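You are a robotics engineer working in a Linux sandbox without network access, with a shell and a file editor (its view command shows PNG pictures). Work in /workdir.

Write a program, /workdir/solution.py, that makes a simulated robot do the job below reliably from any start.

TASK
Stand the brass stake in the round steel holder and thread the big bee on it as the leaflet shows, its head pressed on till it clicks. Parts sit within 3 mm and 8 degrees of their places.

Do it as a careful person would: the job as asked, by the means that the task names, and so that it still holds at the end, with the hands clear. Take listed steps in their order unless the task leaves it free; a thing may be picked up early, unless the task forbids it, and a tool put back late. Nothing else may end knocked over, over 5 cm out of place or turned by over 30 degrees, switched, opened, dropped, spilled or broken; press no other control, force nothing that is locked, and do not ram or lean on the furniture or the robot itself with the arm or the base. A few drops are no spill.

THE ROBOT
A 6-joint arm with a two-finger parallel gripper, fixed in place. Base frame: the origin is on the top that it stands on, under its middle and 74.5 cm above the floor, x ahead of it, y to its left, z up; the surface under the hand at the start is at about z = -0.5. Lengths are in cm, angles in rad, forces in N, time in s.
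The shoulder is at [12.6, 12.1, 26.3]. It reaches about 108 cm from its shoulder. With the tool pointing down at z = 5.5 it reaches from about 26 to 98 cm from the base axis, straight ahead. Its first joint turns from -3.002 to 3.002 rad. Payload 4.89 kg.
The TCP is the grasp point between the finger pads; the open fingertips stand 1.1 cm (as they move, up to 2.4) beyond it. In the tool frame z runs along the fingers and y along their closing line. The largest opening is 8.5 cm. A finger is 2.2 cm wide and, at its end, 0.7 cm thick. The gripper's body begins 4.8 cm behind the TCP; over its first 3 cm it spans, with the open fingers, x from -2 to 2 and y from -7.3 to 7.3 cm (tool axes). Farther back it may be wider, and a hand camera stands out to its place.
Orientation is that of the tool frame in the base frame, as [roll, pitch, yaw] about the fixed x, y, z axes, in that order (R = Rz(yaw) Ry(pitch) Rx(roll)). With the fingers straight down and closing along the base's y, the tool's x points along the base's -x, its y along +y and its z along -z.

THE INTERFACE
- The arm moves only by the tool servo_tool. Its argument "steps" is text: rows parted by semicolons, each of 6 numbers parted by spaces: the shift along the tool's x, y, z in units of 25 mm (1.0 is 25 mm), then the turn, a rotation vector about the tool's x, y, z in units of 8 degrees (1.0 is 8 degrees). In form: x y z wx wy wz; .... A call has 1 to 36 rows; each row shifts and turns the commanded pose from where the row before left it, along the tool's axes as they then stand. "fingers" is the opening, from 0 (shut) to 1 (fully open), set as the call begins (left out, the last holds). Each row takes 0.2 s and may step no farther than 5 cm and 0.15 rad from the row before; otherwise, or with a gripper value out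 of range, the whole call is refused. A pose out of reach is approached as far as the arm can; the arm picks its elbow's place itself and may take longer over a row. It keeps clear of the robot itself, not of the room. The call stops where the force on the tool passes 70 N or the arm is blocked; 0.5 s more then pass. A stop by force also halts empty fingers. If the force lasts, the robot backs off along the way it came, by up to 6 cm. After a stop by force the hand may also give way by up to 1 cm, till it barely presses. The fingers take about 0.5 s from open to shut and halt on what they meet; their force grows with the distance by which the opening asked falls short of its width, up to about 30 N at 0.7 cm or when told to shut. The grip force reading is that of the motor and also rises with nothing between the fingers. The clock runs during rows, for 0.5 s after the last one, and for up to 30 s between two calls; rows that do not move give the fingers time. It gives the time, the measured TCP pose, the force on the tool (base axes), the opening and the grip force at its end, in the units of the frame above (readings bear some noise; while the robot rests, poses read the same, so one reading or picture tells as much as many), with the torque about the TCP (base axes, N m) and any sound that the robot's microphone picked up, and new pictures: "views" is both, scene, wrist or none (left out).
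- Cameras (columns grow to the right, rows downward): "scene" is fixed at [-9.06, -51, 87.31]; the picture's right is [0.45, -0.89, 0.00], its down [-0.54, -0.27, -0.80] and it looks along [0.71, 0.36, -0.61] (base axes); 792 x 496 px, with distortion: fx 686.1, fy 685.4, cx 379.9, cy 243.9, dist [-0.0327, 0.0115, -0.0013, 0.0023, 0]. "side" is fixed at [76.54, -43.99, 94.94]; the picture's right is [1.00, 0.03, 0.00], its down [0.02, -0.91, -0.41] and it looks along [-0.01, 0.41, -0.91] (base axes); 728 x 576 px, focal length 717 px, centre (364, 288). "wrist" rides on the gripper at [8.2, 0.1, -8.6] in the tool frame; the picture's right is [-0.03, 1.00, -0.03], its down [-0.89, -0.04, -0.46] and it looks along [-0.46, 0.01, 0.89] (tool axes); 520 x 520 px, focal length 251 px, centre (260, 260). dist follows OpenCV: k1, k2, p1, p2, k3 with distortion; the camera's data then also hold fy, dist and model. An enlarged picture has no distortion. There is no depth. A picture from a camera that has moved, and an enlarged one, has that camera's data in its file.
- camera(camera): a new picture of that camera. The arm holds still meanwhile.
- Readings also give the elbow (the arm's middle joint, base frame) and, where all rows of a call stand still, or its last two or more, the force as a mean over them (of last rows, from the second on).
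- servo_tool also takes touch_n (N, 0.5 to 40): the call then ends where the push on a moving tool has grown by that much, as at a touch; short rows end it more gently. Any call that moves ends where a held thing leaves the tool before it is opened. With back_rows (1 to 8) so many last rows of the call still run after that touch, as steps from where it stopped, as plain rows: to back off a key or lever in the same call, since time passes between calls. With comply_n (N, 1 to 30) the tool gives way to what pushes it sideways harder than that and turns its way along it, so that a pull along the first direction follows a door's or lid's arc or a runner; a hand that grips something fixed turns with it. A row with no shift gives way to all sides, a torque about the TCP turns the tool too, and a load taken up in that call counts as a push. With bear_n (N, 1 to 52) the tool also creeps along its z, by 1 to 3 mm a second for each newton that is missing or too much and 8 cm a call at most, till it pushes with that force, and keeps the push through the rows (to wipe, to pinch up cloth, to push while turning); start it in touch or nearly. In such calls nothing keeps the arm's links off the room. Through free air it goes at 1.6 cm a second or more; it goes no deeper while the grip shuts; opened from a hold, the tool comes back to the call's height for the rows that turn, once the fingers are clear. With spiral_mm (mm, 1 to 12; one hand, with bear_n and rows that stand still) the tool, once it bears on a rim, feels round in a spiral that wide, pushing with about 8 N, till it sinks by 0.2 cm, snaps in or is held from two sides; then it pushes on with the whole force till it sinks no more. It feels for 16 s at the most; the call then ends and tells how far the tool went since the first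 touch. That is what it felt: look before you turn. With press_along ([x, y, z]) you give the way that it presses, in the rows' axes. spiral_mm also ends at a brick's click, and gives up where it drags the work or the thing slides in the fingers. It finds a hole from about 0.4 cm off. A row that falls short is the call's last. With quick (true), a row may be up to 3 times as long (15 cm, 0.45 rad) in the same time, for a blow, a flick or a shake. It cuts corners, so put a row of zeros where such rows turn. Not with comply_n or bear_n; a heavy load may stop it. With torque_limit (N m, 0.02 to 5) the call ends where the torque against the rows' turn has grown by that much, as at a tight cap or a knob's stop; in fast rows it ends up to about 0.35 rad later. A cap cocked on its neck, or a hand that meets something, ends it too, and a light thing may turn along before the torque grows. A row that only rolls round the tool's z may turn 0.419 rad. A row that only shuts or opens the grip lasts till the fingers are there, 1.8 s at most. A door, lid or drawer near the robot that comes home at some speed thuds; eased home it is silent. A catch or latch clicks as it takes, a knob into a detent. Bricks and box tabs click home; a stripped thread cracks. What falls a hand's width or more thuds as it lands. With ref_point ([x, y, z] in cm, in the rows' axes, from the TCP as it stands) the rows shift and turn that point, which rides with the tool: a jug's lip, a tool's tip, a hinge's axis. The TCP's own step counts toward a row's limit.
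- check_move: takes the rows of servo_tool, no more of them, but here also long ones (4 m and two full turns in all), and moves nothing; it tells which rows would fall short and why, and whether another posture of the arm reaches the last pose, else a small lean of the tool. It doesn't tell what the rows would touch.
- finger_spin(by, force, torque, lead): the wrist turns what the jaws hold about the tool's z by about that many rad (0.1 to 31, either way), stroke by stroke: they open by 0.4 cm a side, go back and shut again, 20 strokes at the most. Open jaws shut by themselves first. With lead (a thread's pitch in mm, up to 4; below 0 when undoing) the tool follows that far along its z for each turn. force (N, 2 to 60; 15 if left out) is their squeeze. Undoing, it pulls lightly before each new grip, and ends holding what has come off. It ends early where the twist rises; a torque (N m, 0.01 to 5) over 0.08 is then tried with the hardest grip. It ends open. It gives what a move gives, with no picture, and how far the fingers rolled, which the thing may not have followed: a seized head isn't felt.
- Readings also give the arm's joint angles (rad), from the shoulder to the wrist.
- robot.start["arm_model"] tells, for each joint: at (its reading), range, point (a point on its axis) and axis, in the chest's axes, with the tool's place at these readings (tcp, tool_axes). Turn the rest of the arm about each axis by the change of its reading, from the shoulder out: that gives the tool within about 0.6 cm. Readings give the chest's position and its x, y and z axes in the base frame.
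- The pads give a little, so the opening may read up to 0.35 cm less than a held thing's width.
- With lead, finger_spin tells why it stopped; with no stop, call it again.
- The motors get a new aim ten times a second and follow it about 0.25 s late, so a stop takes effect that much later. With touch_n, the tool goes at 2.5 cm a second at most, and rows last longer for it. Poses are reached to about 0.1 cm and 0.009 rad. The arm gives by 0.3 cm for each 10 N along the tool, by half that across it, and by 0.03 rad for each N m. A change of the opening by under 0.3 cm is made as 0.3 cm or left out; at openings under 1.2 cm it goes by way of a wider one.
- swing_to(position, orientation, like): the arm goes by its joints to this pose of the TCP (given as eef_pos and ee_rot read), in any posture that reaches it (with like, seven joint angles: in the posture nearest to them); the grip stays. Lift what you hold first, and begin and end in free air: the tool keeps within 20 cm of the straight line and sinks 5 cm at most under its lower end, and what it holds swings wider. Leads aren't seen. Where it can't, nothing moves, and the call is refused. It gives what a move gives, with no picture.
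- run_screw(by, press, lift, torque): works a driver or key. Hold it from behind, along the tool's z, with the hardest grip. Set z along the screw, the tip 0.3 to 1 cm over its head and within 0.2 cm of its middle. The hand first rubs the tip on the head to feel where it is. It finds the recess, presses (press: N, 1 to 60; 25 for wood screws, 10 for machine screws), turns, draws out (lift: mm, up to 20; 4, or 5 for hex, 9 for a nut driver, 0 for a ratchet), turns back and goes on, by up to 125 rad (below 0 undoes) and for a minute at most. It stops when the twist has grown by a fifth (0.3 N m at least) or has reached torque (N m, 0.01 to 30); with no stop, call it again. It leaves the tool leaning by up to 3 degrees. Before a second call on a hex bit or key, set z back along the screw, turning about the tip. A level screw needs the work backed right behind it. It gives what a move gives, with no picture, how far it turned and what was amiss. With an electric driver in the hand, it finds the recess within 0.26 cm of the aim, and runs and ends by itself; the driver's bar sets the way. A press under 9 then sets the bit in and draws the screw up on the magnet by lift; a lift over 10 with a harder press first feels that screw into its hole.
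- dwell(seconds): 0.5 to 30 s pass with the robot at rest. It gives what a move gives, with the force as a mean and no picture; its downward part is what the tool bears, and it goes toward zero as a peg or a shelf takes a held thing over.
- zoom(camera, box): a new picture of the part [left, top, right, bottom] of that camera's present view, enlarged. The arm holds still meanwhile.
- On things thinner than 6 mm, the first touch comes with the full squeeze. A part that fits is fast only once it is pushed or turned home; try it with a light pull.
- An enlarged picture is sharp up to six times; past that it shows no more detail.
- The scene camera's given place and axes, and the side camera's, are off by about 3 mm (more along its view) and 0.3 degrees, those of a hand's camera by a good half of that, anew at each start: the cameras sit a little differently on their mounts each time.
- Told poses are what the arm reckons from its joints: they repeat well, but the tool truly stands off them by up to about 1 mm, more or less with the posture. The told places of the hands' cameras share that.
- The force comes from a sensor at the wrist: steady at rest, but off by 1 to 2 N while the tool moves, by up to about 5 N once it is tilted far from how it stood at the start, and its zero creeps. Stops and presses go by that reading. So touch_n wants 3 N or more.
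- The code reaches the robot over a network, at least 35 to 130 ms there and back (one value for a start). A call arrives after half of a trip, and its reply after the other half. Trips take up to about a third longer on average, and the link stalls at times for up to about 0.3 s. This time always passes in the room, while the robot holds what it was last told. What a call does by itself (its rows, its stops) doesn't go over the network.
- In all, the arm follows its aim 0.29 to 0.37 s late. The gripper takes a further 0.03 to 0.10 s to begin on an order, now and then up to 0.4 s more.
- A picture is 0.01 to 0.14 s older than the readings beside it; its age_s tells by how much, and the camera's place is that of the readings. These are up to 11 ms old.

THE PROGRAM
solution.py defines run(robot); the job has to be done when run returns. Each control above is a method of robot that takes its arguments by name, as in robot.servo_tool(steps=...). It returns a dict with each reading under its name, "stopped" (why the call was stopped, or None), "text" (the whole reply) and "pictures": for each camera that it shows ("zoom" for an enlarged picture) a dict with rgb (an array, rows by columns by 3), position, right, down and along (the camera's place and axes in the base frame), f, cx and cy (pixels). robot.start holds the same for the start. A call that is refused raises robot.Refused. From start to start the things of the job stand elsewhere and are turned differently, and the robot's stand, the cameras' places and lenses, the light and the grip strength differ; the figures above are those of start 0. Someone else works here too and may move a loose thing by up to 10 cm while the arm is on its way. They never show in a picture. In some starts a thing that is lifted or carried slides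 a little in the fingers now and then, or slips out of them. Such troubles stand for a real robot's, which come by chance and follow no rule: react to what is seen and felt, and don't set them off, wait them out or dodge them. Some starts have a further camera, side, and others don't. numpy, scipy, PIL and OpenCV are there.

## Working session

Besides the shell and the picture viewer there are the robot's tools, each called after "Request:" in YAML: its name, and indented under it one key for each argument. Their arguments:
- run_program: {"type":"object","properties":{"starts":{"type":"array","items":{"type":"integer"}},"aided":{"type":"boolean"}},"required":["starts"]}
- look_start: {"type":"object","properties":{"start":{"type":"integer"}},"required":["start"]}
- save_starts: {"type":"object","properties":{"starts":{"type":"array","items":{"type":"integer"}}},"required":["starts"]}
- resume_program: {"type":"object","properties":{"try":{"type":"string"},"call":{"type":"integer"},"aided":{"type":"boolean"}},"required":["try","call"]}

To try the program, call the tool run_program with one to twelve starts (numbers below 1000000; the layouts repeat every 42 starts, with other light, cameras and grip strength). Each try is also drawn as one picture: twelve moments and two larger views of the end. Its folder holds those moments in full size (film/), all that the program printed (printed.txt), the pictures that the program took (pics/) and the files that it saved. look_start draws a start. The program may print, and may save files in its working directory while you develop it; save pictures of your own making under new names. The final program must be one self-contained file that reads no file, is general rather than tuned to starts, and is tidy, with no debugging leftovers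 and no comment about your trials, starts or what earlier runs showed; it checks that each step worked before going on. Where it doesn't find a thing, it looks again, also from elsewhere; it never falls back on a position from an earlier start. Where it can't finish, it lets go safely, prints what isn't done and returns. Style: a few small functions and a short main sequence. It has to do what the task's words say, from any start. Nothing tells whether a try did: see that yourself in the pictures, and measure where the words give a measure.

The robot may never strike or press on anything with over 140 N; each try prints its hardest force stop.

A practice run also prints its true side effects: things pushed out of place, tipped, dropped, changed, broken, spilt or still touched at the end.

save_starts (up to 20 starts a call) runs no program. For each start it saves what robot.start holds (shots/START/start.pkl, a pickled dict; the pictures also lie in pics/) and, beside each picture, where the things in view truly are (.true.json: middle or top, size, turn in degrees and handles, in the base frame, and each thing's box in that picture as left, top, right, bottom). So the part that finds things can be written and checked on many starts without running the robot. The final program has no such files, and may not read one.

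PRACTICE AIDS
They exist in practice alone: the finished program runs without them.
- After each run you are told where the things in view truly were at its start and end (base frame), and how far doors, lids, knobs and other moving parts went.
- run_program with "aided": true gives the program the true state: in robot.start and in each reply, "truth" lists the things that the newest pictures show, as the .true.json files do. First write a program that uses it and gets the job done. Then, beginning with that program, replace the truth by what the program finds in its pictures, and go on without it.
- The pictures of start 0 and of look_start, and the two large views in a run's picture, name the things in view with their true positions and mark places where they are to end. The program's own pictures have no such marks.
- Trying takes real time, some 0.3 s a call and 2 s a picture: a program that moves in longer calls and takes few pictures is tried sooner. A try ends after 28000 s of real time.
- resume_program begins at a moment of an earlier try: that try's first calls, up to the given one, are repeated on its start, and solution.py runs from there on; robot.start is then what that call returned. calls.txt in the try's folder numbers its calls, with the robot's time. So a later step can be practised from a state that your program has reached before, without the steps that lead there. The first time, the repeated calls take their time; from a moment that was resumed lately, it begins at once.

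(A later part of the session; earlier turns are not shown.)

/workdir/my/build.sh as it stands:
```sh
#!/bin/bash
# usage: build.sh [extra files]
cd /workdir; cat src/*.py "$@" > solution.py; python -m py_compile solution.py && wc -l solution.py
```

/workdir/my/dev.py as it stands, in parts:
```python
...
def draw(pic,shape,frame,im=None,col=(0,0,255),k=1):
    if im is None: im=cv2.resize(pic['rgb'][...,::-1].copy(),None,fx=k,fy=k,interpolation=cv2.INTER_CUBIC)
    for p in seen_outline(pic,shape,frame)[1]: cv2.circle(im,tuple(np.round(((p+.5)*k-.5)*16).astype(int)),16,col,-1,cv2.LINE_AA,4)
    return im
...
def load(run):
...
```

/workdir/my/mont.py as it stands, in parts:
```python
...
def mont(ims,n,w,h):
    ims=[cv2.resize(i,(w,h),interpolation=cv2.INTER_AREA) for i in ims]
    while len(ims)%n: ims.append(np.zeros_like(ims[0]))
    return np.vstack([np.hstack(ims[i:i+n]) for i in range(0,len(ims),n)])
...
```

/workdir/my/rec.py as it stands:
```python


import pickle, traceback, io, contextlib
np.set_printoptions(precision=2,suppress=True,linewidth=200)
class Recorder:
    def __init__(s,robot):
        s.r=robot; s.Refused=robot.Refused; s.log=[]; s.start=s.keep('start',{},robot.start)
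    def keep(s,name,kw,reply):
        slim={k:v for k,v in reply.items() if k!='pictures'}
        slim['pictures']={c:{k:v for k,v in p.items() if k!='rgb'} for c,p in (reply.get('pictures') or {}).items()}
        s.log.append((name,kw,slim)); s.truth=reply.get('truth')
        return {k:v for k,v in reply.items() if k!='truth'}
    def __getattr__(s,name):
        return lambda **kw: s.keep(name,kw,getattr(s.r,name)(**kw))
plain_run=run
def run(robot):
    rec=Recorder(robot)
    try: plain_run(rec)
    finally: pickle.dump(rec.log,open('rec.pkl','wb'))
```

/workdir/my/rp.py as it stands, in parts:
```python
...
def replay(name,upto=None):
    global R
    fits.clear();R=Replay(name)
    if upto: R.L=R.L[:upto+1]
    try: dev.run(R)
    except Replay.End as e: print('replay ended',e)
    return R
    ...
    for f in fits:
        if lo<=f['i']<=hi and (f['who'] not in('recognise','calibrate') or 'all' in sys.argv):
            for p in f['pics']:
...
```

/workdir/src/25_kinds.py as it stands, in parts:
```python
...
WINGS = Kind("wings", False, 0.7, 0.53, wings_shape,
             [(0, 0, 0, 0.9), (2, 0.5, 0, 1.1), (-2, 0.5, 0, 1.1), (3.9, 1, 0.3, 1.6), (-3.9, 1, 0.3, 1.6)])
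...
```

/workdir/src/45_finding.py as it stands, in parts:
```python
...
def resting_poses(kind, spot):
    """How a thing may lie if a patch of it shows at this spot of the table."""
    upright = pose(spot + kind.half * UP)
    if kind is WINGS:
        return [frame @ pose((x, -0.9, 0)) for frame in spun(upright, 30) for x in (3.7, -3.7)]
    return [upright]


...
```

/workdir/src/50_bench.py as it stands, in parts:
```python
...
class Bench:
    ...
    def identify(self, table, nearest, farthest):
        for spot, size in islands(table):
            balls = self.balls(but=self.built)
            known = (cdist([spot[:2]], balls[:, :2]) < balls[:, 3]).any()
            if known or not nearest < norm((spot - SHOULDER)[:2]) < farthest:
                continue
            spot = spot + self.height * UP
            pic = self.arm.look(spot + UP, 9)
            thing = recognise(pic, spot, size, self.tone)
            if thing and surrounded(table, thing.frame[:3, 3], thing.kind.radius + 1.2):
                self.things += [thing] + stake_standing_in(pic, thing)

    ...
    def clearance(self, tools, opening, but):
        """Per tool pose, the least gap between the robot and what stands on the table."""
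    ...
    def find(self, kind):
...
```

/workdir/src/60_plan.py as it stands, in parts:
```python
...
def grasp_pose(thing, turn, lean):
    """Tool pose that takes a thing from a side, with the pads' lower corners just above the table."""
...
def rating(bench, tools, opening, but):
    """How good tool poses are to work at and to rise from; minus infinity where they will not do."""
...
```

View /workdir/my/a.png

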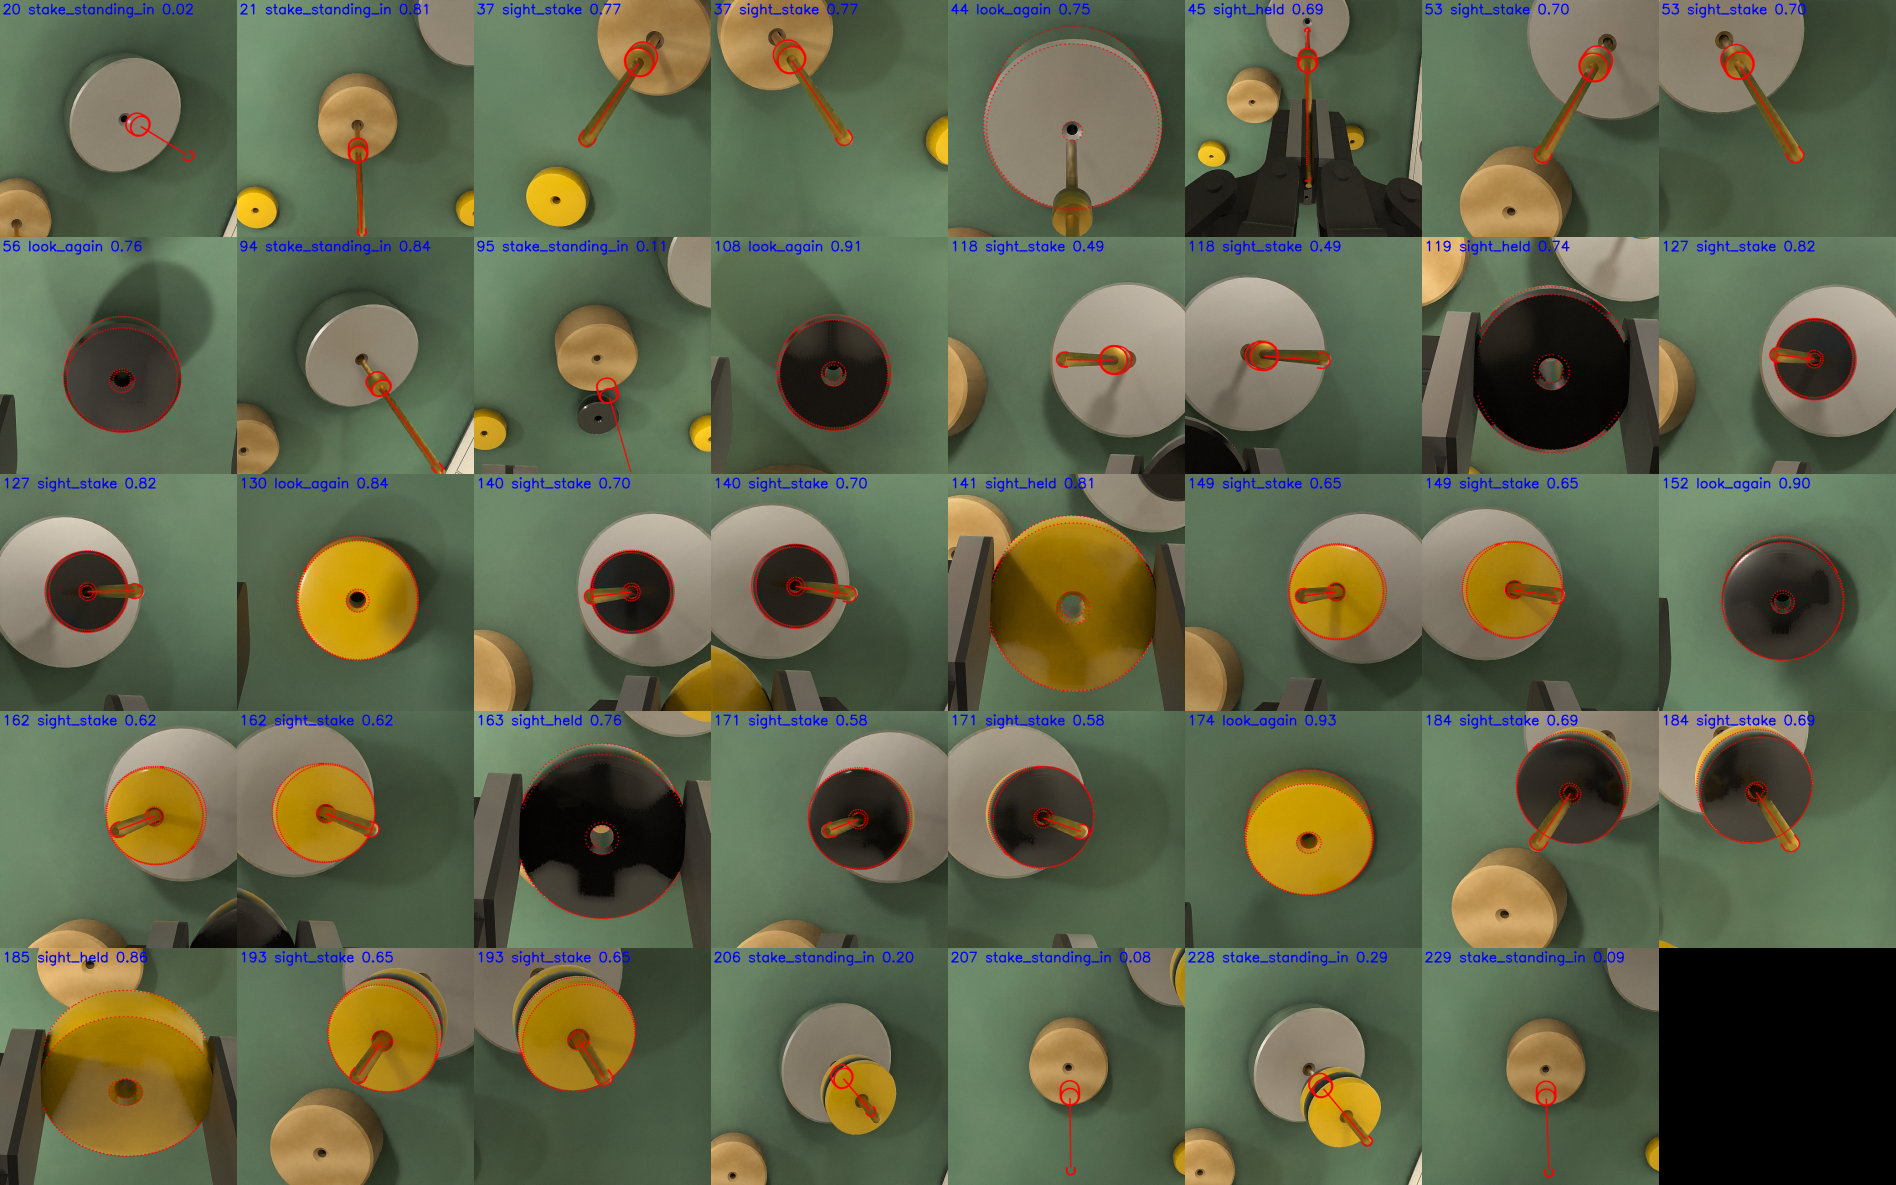

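View /workdir/my/b.png

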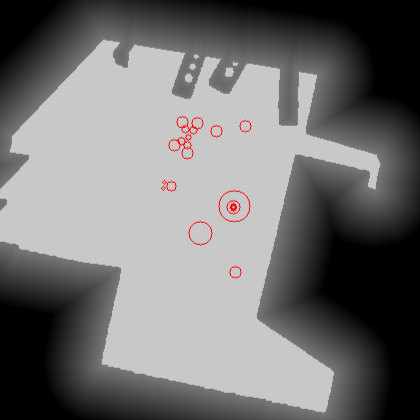

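```bash
cd /workdir/my && sed -i 's/spun(upright, 30) for x in (3.7, -3.7)/spun(upright, 90) for x in (3.7, -3.7)/' ../src/45_finding.py && cat > calls.py <<'E'
import sys,pickle,glob,numpy as np
L=pickle.load(open(glob.glob(f'/workdir/runs/{sys.argv[1]}')[0]+'/rec.pkl','rb'))
for i in range(int(sys.argv[2]),min(len(L),int(sys.argv[3])+1)):
    n,k,r=L[i]
    if 'eef_pos' in r: print(i,r['clock'],k.get('steps','').count(';')+1,{a:round(b,2) for a,b in k.items() if a!='steps'} or '',r['eef_pos'],r['wrist_force'],r['grip_width'],r.get('heard',''),(r['stopped'] or '')[:90])
    else: print(i,n,[(t['name'][-9:],t['centre'],t['yaw'],t['tilt']) for t in r.get('truth') or [] if len(sys.argv)>4 and any(a in t['name'] for a in sys.argv[4:])] or '')
E
python calls.py 014_start1 54 66 tail;python calls.py 014_start1 108 108 tail; cat > t5.py <<'E'
import rp
from rp import *
for r in('014_start1','014_start3'):
    replay(r,40);b=benches[-1]
    print(b.height,[(t.kind.name,round(t.quality,2)) for t in b.things])
    w=b.find(WINGS);P=np.array([grasp_pose(w,t,0) for t in (0,np.pi)]);print(b.clearance(P,2.9,[w]),rating(b,P,2.9,[w]))
E
python t5.py
```

```text
54 57.6 5  [75.13, -10.61, 30.99] [0.3, 0.2, -0.2] 1.88  
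55 63.0 23 {'fingers': 0.55} [97.58, -13.83, 7.12] [0.5, 0.4, 0.6] 4.67  
56 zoom [('tail bead', [97.7, -13.7, 0.6], 137.0, 0)]
57 64.3 2  [97.41, -13.85, 5.66] [0.8, 0.2, 0.3] 4.67  
58 66.7 2 {'touch_n': 5} [97.39, -13.95, 2.22] [1.0, 0.0, 0.4] 4.67  
59 68.7 2 {'fingers': 0.0} [97.39, -13.94, 2.23] [1.0, 0.0, 0.4] 3.15  
60 70.5 5  [97.4, -13.92, 5.75] [1.0, 0.2, -0.1] 3.15  
61 73.1 9  [92.97, -13.17, 30.96] [0.7, 0.0, -0.8] 3.15  
62 75.0 21  [86.57, -10.72, 30.99] [0.3, 0.3, 0.7] 0.0 thud stopped in row 6: the held thing left the tool; the commanded pose is now the measured one
63 76.7 5  [86.56, -10.71, 30.97] [0.4, 0.1, 0.5] 0.0  
64 80.9 17  [49.5, -12.77, 30.95] [0.3, 0.1, -0.1] 0.0  
65 zoom [('tail bead', [87.0, -14.4, 0.6], 174.0, 0)]
66 zoom [('tail bead', [87.0, -14.4, 0.6], 174.0, 0)]
108 zoom [('tail bead', [87.0, -14.4, 0.6], 174.0, 0)]
replay ended 16 servo_tool
-0.5 [('yellow flat bead', np.float64(0.93)), ('black flat bead', np.float64(0.63)), ('thumb nut', np.float64(0.73)), ('wings', np.float64(0.88)), ('thumb nut', np.float64(0.71))]Traceback (most recent call last):
  File "/workdir/my/t5.py", line 6, in <module>
    w=b.find(WINGS);P=np.array([grasp_pose(w,t,0) for t in (0,np.pi)]);print(b.clearance(P,2.9,[w]),rating(b,P,2.9,[w]))
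                                                                             ~~~~~~~~~~~^^^^^^^^^^^
  File "/workdir/src/50_bench.py", line 91, in clearance
    unknown = map_value(self.room, points) - radii + np.where(above > 5, above / 2 + 0.4 * radii, 0)
              ~~~~~~~~~^^^^^^^^^^^^^^^^^^^
  File "/workdir/src/50_bench.py", line 29, in map_value
    return ndimage.map_coordinates(layer, cells, order=0, mode="nearest")
           ~~~~~~~~~~~~~~~~~~~~~~~^^^^^^^^^^^^^^^^^^^^^^^^^^^^^^^^^^^^^^^
    raise RuntimeError('input and output rank must be > 0')
RuntimeError: input and output rank must be > 0
```

```bash
cd /workdir && my/build.sh my/rec.py
```

```text
945 solution.py
```

Request:
run_program:
  starts: [3,4,6,8,9,13]
  aided: true

```text
start 3: the program ran to its end; ended at 302 s after 220 calls; force stops 0; side effects: none; picture: runs/015_start3/film.png
truly, at the start (base frame, cm): round steel holder middle [60.8, 0.9, 1.5], turned -84.0 degrees; brass stake middle [84.5, 24.3, 8.4], turned -19.0 degrees; tapered tail bead middle [75.8, 23.4, 0.8], turned 83.0 degrees; flat bead middle [67.7, 19.0, 0.3], turned -30.0 degrees; flat bead middle [58.6, 29.4, 0.3], turned 140.0 degrees; flat bead middle [69.5, 25.3, 0.3], turned 41.0 degrees; pair of large wings middle [74.3, 11.2, 0.4], turned -3.0 degrees; barrel bead middle [89.8, 21.3, 0.6], turned -6.0 degrees; bee head middle [53.4, 23.8, 1.0], turned 154.0 degrees; thumb nut middle [59.5, 13.8, 0.5], turned 48.0 degrees; thumb nut middle [56.7, 9.1, 0.5], turned 97.0 degrees; cutter die middle [40.1, 13.0, 2.3], turned 2.0 degrees; can strip middle [37.9, 23.2, 1.0], turned 3.0 degrees; strip rest middle [37.9, 23.2, 0.4], turned 3.0 degrees; guide plate middle [43.8, 1.2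, 0.5], turned 21.0 degrees; cutter leaflet middle [29.9, 37.9, 13.0], turned 7.0 degrees
truly, at the end (base frame, cm): round steel holder middle [60.8, 0.9, 1.5], turned -84.0 degrees; brass stake middle [61.0, 0.8, 8.4], turned -39.0 degrees; tapered tail bead middle [61.0, 0.8, 8.3], turned 68.0 degrees; flat bead middle [61.2, 0.7, 12.1], turned -50.0 degrees; flat bead middle [61.1, 0.8, 11.0], turned 110.0 degrees; flat bead middle [61.1, 0.8, 9.9], turned 23.0 degrees; pair of large wings middle [60.7, 1.3, 13.3], turned 40.0 degrees; barrel bead middle [61.3, 0.7, 14.5], turned -18.0 degrees; bee head middle [61.3, 0.6, 17.0], turned 31.0 degrees; thumb nut middle [56.7, 9.1, 0.5], turned 97.0 degrees; guide plate middle [43.8, 1.2, 0.5], turned 21.0 degrees; thumb nut middle [59.5, 13.8, 0.5], turned 48.0 degrees; cutter die middle [40.1, 13.0, 2.3], turned 2.0 degrees; round punch middle [25.4, -2.4, 2.8], turned 7.0 degrees; can strip middle [37.9, 23.2, 1.0], turned 3.0 degrees; round punch middle [24.8, 2.2, 2.8], turned 7.0 degrees

start 4: the program ran to its end; ended at 122 s after 98 calls; force stops 0; side effects: bb band is still touched; picture: runs/015_start4/film.png
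truly, at the start (base frame, cm): round steel holder middle [81.4, 14.3, 1.3], turned -37.0 degrees; brass stake middle [91.9, 15.3, 8.2], turned -51.0 degrees; tapered tail bead middle [66.8, 1.0, 0.6], turned -41.0 degrees; flat bead middle [85.4, 3.3, 0.2], turned 1.0 degrees; flat bead middle [103.0, 3.1, 0.2], turned 30.0 degrees; flat bead middle [100.4, 15.1, 0.2], turned 147.0 degrees; pair of large wings middle [87.5, -4.8, 0.3], turned -162.0 degrees; barrel bead middle [67.3, 15.1, 0.4], turned 163.0 degrees; bee head middle [74.8, 1.8, 0.8], turned 115.0 degrees; thumb nut middle [61.2, 5.3, 0.3], turned 82.0 degrees; thumb nut middle [66.1, 8.1, 0.3], turned 89.0 degrees; cutter die middle [44.8, 7.4, 2.1], turned 1.0 degrees; guide plate middle [45.9, -5.4, 0.3], turned -4.0 degrees; can strip middle [48.3, 17.5, 0.9], turned 15.0 degrees; strip rest middle [48.3, 17.5, 0.2], turned 15.0 degrees; round punch middle [29.2, 2.1, 2.6], turned 1.0 degrees
truly, at the end (base frame, cm): round steel holder middle [81.4, 14.3, 1.3], turned -37.0 degrees; brass stake middle [81.6, 14.5, 8.2], turned -50.0 degrees; tapered tail bead middle [81.6, 14.5, 8.2], turned -34.0 degrees; flat bead middle [85.4, 3.3, 0.2], turned 1.0 degrees; flat bead middle [103.0, 3.1, 0.2], turned 30.0 degrees; flat bead middle [81.9, 9.8, 18.0], turned -82.0 degrees; pair of large wings middle [87.5, -4.8, 0.3], turned -162.0 degrees; barrel bead middle [67.3, 15.1, 0.4], turned 163.0 degrees; bee head middle [74.8, 1.8, 0.8], turned 115.0 degrees; wooden stake rest middle [91.7, 15.4, 1.1], turned -9.0 degrees; bee leaflet middle [88.9, 32.1, 12.9], turned 4.0 degrees; thumb nut middle [66.1, 8.1, 0.3], turned 89.0 degrees; thumb nut middle [61.2, 5.3, 0.3], turned 82.0 degrees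; can strip middle [48.3, 17.5, 0.9], turned 15.0 degrees; strip rest middle [48.3, 17.5, 0.2], turned 15.0 degrees; cutter die middle [44.8, 7.4, 2.1], turned 1.0 degrees
the tail bead is not seen in its place

start 6: the program ran to its end; ended at 386 s after 307 calls; force stops 0; side effects: none; picture: runs/015_start6/film.png
truly, at the start (base frame, cm): round steel holder middle [75.4, 29.2, 0.8], turned -180.0 degrees; brass stake middle [83.7, 35.2, 7.7], turned 64.0 degrees; tapered tail bead middle [68.4, 18.7, 0.1], turned 158.0 degrees; flat bead middle [88.7, 27.1, -0.3], turned -174.0 degrees; flat bead middle [66.7, 12.3, -0.3], turned -84.0 degrees; flat bead middle [85.9, 12.4, -0.3], turned 62.0 degrees; pair of large wings middle [76.9, 20.1, -0.2], turned -14.0 degrees; barrel bead middle [63.9, 29.2, -0.1], turned 142.0 degrees; bee head middle [98.2, 31.4, 0.3], turned -53.0 degrees; cutter die middle [44.5, 15.8, 1.6], turned 11.0 degrees; guide plate middle [47.8, 5.8, -0.2], turned 21.0 degrees; can strip middle [41.7, 25.5, 0.4], turned 22.0 degrees; thumb nut middle [60.3, 16.0, -0.2], turned 119.0 degrees; strip rest middle [41.7, 25.5, -0.3], turned 22.0 degrees; round punch middle [28.8, 7.1, 2.1], turned 15.0 degrees; round punch middle [27.6, 11.5, 2.1], turned 15.0 degrees
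truly, at the end (base frame, cm): round steel holder middle [75.4, 29.2, 0.8], turned -180.0 degrees; brass stake middle [75.2, 29.4, 7.7], turned 69.0 degrees; tapered tail bead middle [75.2, 29.3, 7.7], turned 168.0 degrees; flat bead middle [75.2, 29.3, 9.2], turned -24.0 degrees; flat bead middle [75.1, 29.4, 10.3], turned -75.0 degrees; flat bead middle [75.1, 29.5, 11.4], turned 67.0 degrees; pair of large wings middle [75.0, 30.3, 12.6], turned 6.0 degrees; barrel bead middle [75.1, 29.4, 13.9], turned 142.0 degrees; bee head middle [74.9, 29.6, 16.6], turned 7.0 degrees; thumb nut middle [58.0, 28.5, -0.2], turned 51.0 degrees; wooden stake rest middle [83.7, 35.3, 0.6], turned 12.0 degrees; bee leaflet middle [79.3, 52.3, 12.4], turned 17.0 degrees; thumb nut middle [60.3, 16.0, -0.2], turned 119.0 degrees; can strip middle [41.7, 25.5, 0.4], turned 22.0 degrees; cutter die middle [44.5, 15.8, 1.6], turned 11.0 degrees; strip rest middle [41.7, 25.5, -0.3], turned 22.0 degrees
the yellow flat bead slipped out of the fingers
the yellow flat bead slipped out of the fingers

start 8: the program ran to its end; ended at 314 s after 220 calls; force stops 0; side effects: none; picture: runs/015_start8/film.png
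truly, at the start (base frame, cm): round steel holder middle [80.3, 28.7, 1.1], turned 21.0 degrees; brass stake middle [91.3, 26.0, 8.0], turned -37.0 degrees; tapered tail bead middle [94.4, 39.4, 0.4], turned -22.0 degrees; flat bead middle [96.6, 17.1, 0.0], turned 83.0 degrees; flat bead middle [75.4, 12.3, 0.0], turned 64.0 degrees; flat bead middle [65.0, 35.2, 0.0], turned 21.0 degrees; pair of large wings middle [85.4, 13.9, 0.1], turned -90.0 degrees; barrel bead middle [66.0, 24.4, 0.2], turned -123.0 degrees; bee head middle [91.7, 16.7, 0.6], turned -41.0 degrees; cutter leaflet middle [33.3, 39.3, 12.7], turned 14.0 degrees; round punch middle [29.0, 22.8, 2.4], turned 10.0 degrees; round punch middle [29.8, 18.3, 2.4], turned 10.0 degrees; can strip middle [44.2, 24.7, 0.7], turned 14.0 degrees; strip rest middle [44.2, 24.7, 0.0], turned 14.0 degrees; round punch middle [30.6, 13.7, 2.4], turned 10.0 degrees; punch stand middle [31.1, 11.5, 0.2], turned 10.0 degrees
truly, at the end (base frame, cm): round steel holder middle [80.3, 28.7, 1.1], turned 21.0 degrees; brass stake middle [80.5, 28.7, 8.0], turned 63.0 degrees; tapered tail bead middle [80.5, 28.7, 8.0], turned -21.0 degrees; flat bead middle [80.7, 28.6, 11.7], turned -47.0 degrees; flat bead middle [80.7, 28.6, 10.6], turned 74.0 degrees; flat bead middle [80.6, 28.6, 9.6], turned 21.0 degrees; pair of large wings middle [80.3, 29.3, 12.9], turned 31.0 degrees; barrel bead middle [80.8, 28.6, 14.2], turned -121.0 degrees; bee head middle [80.8, 28.6, 16.7], turned 13.0 degrees; wooden stake rest middle [91.1, 26.1, 0.9], turned 7.0 degrees; bee leaflet middle [85.0, 53.4, 12.7], turned 14.0 degrees; thumb nut middle [61.6, 20.2, 0.1], turned 92.0 degrees; thumb nut middle [66.7, 8.3, 0.1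], turned 80.0 degrees; can strip middle [44.2, 24.7, 0.7], turned 14.0 degrees

start 9: the program ran to its end; ended at 411 s after 340 calls; force stops 0; side effects: bb head is still touched; picture: runs/015_start9/film.png
truly, at the start (base frame, cm): round steel holder middle [70.7, 6.2, 1.3], turned 163.0 degrees; brass stake middle [84.1, 4.6, 8.2], turned -25.0 degrees; tapered tail bead middle [59.2, 14.4, 0.6], turned -48.0 degrees; flat bead middle [92.8, 9.9, 0.1], turned 121.0 degrees; flat bead middle [87.7, 13.5, 0.1], turned -78.0 degrees; flat bead middle [61.9, 9.6, 0.1], turned 38.0 degrees; pair of large wings middle [64.8, -7.2, 0.2], turned -115.0 degrees; barrel bead middle [72.8, -4.0, 0.4], turned -122.0 degrees; bee head middle [84.9, -6.1, 0.8], turned -52.0 degrees; thumb nut middle [53.5, 11.8, 0.3], turned 53.0 degrees; thumb nut middle [53.8, 0.1, 0.3], turned 60.0 degrees; bee leaflet middle [77.0, 28.3, 12.8], turned -2.0 degrees; can strip middle [35.6, 12.5, 0.8], turned 0.0 degrees; cutter die middle [37.1, 2.9, 2.1], turned 9.0 degrees; strip rest middle [35.6, 12.5, 0.2], turned 0.0 degrees; wooden stake rest middle [84.1, 4.4, 1.1], turned -25.0 degrees
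truly, at the end (base frame, cm): round steel holder middle [70.7, 6.2, 1.3], turned 163.0 degrees; brass stake middle [70.9, 6.1, 8.2], turned -21.0 degrees; tapered tail bead middle [71.0, 6.1, 8.2], turned 1.0 degrees; flat bead middle [71.0, 6.1, 9.7], turned 109.0 degrees; flat bead middle [71.0, 6.1, 10.8], turned -156.0 degrees; flat bead middle [71.1, 6.1, 11.9], turned 26.0 degrees; pair of large wings middle [70.6, 6.7, 13.1], turned 39.0 degrees; barrel bead middle [71.2, 6.0, 14.3], turned -111.0 degrees; bee head middle [71.3, 6.1, 20.4], turned 42.0 degrees; wooden stake rest middle [84.1, 4.4, 1.1], turned -25.0 degrees; bee leaflet middle [77.0, 28.3, 12.8], turned -2.0 degrees; thumb nut middle [53.5, 11.8, 0.3], turned 53.0 degrees; thumb nut middle [53.8, 0.1, 0.3], turned 60.0 degrees; cutter die middle [37.1, 2.9, 2.1], turned 9.0 degrees; can strip middle [35.6, 12.5, 0.8], turned 0.0 degrees; strip rest middle [35.6, 12.5, 0.2], turned 0.0 degrees
the head does not go into its place

start 13: the program ran to its end; ended at 59 s after 50 calls; force stops 0; side effects: bb stake is still touched; picture: runs/015_start13/film.png
truly, at the start (base frame, cm): round steel holder middle [88.3, -18.9, 1.1], turned -99.0 degrees; brass stake middle [92.6, -4.7, 8.0], turned -39.0 degrees; tapered tail bead middle [74.9, -11.6, 0.4], turned 163.0 degrees; flat bead middle [80.9, -9.4, 0.0], turned -121.0 degrees; flat bead middle [88.0, 7.0, 0.0], turned -147.0 degrees; flat bead middle [83.4, -4.9, 0.0], turned 85.0 degrees; pair of large wings middle [62.8, 3.5, 0.1], turned -114.0 degrees; barrel bead middle [73.0, -4.7, 0.2], turned -81.0 degrees; bee head middle [61.7, -12.7, 0.6], turned -143.0 degrees; cutter die middle [40.9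, -0.8, 1.9], turned -6.0 degrees; can strip middle [44.9, 9.6, 0.7], turned -7.0 degrees; strip rest middle [44.9, 9.6, 0.0], turned -7.0 degrees; thumb nut middle [56.9, 0.9, 0.1], turned 67.0 degrees; guide plate middle [42.3, -9.8, 0.1], turned -2.0 degrees; thumb nut middle [60.5, -6.4, 0.1], turned 97.0 degrees; round punch middle [24.6, 2.3, 2.4], turned -6.0 degrees
truly, at the end (base frame, cm): round steel holder middle [88.3, -18.9, 1.1], turned -99.0 degrees; brass stake middle [88.3, -19.0, 12.4], turned -49.0 degrees; tapered tail bead middle [74.9, -11.6, 0.4], turned 163.0 degrees; flat bead middle [80.9, -9.4, 0.0], turned -121.0 degrees; flat bead middle [88.0, 7.0, 0.0], turned -147.0 degrees; flat bead middle [83.4, -4.9, 0.0], turned 85.0 degrees; pair of large wings middle [62.8, 3.5, 0.1], turned -114.0 degrees; barrel bead middle [73.0, -4.7, 0.2], turned -81.0 degrees; bee head middle [61.7, -12.7, 0.6], turned -143.0 degrees; wooden stake rest middle [92.4, -5.0, 0.9], turned -7.0 degrees; thumb nut middle [60.5, -6.4, 0.1], turned 97.0 degrees; bee leaflet middle [83.9, 21.6, 12.7], turned -4.0 degrees; thumb nut middle [56.9, 0.9, 0.1], turned 67.0 degrees
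the holder is no longer where it was seen
```

```bash
cd /workdir/my && cat > multi.py <<'E'
"""multi.py RUN:lo:hi ... -> fits overlay"""
import rp
from rp import *
ims=[]
for a in sys.argv[1:]:
    r,lo,hi,*w=a.split(':');lo=int(lo);hi=int(hi);replay(r,hi)
    for f in fits:
        if lo<=f['i']<=hi and (f['who'] in w if w else f['who'] not in('recognise','calibrate','stake_standing_in')):
            for p in f['pics']:
                im=draw(p,f['shape'],f['F']);cv2.putText(im,'%s %d %s %.2f'%(r[9:],f['i'],f['who'],f['q']),(5,30),0,1,(255,0,0),2);ims.append(im)
n=8 if len(ims)>18 else 6 if len(ims)>15 else 5 if len(ims)>4 else len(ims);w=min(1900//n,450)
cv2.imwrite('a.png',mont(ims,n,w,w))
E
python multi.py 015_start4:80:98 015_start13:40:50 015_start9:255:290; python calls.py 015_start9 205 240 'bee head' stake | cut -c1-150
```

```text
the tail bead is not seen in its place
the holder is no longer where it was seen
replay ended 291 servo_tool
205 262.9 4  [72.94, 1.24, 21.82] [0.2, 0.2, -0.5] 2.83  
206 zoom [('ass stake', [70.8, 6.0, 8.2], -23.0, 2), ('bee head', [84.9, -6.1, 0.8], -52.0, 90), ('take rest', [84.1, 4.4, 1.1], -25.0, 0)]
207 zoom [('ass stake', [70.8, 6.0, 8.2], -23.0, 2), ('bee head', [84.9, -6.1, 0.8], -52.0, 90), ('take rest', [84.1, 4.4, 1.1], -25.0, 0)]
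208 264.7 4  [71.07, 5.7, 19.09] [-0.1, -0.5, 0.1] 2.83  
209 266.7 2 {'touch_n': 4} [71.15, 5.6, 16.31] [-0.6, 0.3, -0.3] 2.83  
210 268.0 2 {'fingers': 0.51} [71.15, 5.61, 16.31] [-0.1, 0.3, 0.0] 4.36  
211 269.3 3  [71.1, 5.66, 20.72] [-0.1, -0.6, -0.3] 4.36  
212 270.6 3  [74.21, 9.24, 22.5] [0.2, -0.4, -0.3] 4.36  
213 zoom [('ass stake', [70.8, 6.0, 8.2], -23.0, 2), ('bee head', [84.9, -6.1, 0.8], -52.0, 90), ('take rest', [84.1, 4.4, 1.1], -25.0, 0)]
214 272.1 4  [72.79, 1.23, 22.5] [0.3, 0.0, -0.7] 4.36  
215 zoom [('ass stake', [70.8, 6.0, 8.2], -23.0, 2), ('bee head', [84.9, -6.1, 0.8], -52.0, 90), ('take rest', [84.1, 4.4, 1.1], -25.0, 0)]
216 274.1 5  [72.75, 1.26, 31.02] [-0.3, -0.1, -0.7] 4.36  
217 280.0 26 {'fingers': 0.46} [84.68, -6.67, 6.41] [0.3, 1.4, 2.4] 3.87  
218 zoom [('ass stake', [70.8, 6.0, 8.2], -23.0, 2), ('bee head', [84.9, -6.1, 0.8], -52.0, 90), ('take rest', [84.1, 4.4, 1.1], -25.0, 0)]
219 281.2 2  [84.29, -6.61, 5.72] [0.4, 1.1, 2.2] 3.87  
220 283.5 2 {'touch_n': 5} [84.24, -6.68, 2.1] [0.2, 0.7, 2.4] 3.87  
221 285.0 2 {'fingers': 0.0} [84.24, -6.68, 2.1] [0.4, 0.2, 2.5] 2.41  
222 286.7 5  [84.22, -6.67, 5.61] [0.0, 0.8, 1.6] 2.41  
223 289.0 8  [84.2, -6.64, 30.99] [0.4, 1.0, 1.8] 2.41  
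224 293.6 20  [70.61, 6.76, 20.22] [-1.1, 0.3, -0.1] 2.41  
225 294.9 3  [74.51, 8.07, 23.07] [-1.8, 0.5, -0.9] 2.41  
226 zoom [('ass stake', [70.8, 6.0, 8.2], -23.0, 2), ('bee head', [75.1, 7.0, 22.2], 30.0, 2), ('take rest', [84.1, 4.4, 1.1], -25.0, 0)]
227 296.5 4  [67.51, 4.18, 23.15] [-0.8, 0.7, -0.3] 2.41  
228 zoom [('ass stake', [70.8, 6.0, 8.2], -23.0, 2), ('bee head', [68.1, 3.1, 22.3], 30.0, 2), ('take rest', [84.1, 4.4, 1.1], -25.0, 0)]
229 zoom [('ass stake', [70.8, 6.0, 8.2], -23.0, 2), ('bee head', [68.2, 3.1, 22.3], 30.0, 2), ('take rest', [84.1, 4.4, 1.1], -25.0, 0)]
230 298.3 4  [70.36, 6.65, 19.11] [-1.5, 0.4, -0.2] 2.41  
231 299.7 2 {'touch_n': 4} [70.36, 6.79, 18.42] [-1.7, 0.7, 1.1] 2.41  stopped in row 2: the force on the tool changed by as much as was asked; the co
232 300.8 2  [70.36, 6.81, 18.38] [-1.2, 0.5, 3.7] 2.41  
233 301.8 2  [70.36, 6.82, 18.34] [-1.3, 0.1, 5.1] 2.41  
234 302.9 2  [70.38, 6.85, 18.3] [-1.5, -0.3, 7.8] 2.41  
235 304.0 2  [70.35, 6.84, 18.26] [-1.4, 0.7, 9.6] 2.41  
236 305.1 2  [70.39, 6.81, 18.15] [-1.5, 0.7, 10.0] 2.41  
237 306.1 2  [70.39, 6.8, 18.09] [-1.1, 0.6, 12.7] 2.41  
238 307.2 2  [70.39, 6.82, 18.0] [-1.1, 0.4, 14.1] 2.41  
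239 308.3 2  [70.38, 6.85, 17.88] [-1.3, 1.0, 14.1] 2.41  
240 309.4 2  [70.39, 6.84, 17.65] [-1.1, 1.1, 13.9] 2.41  
```

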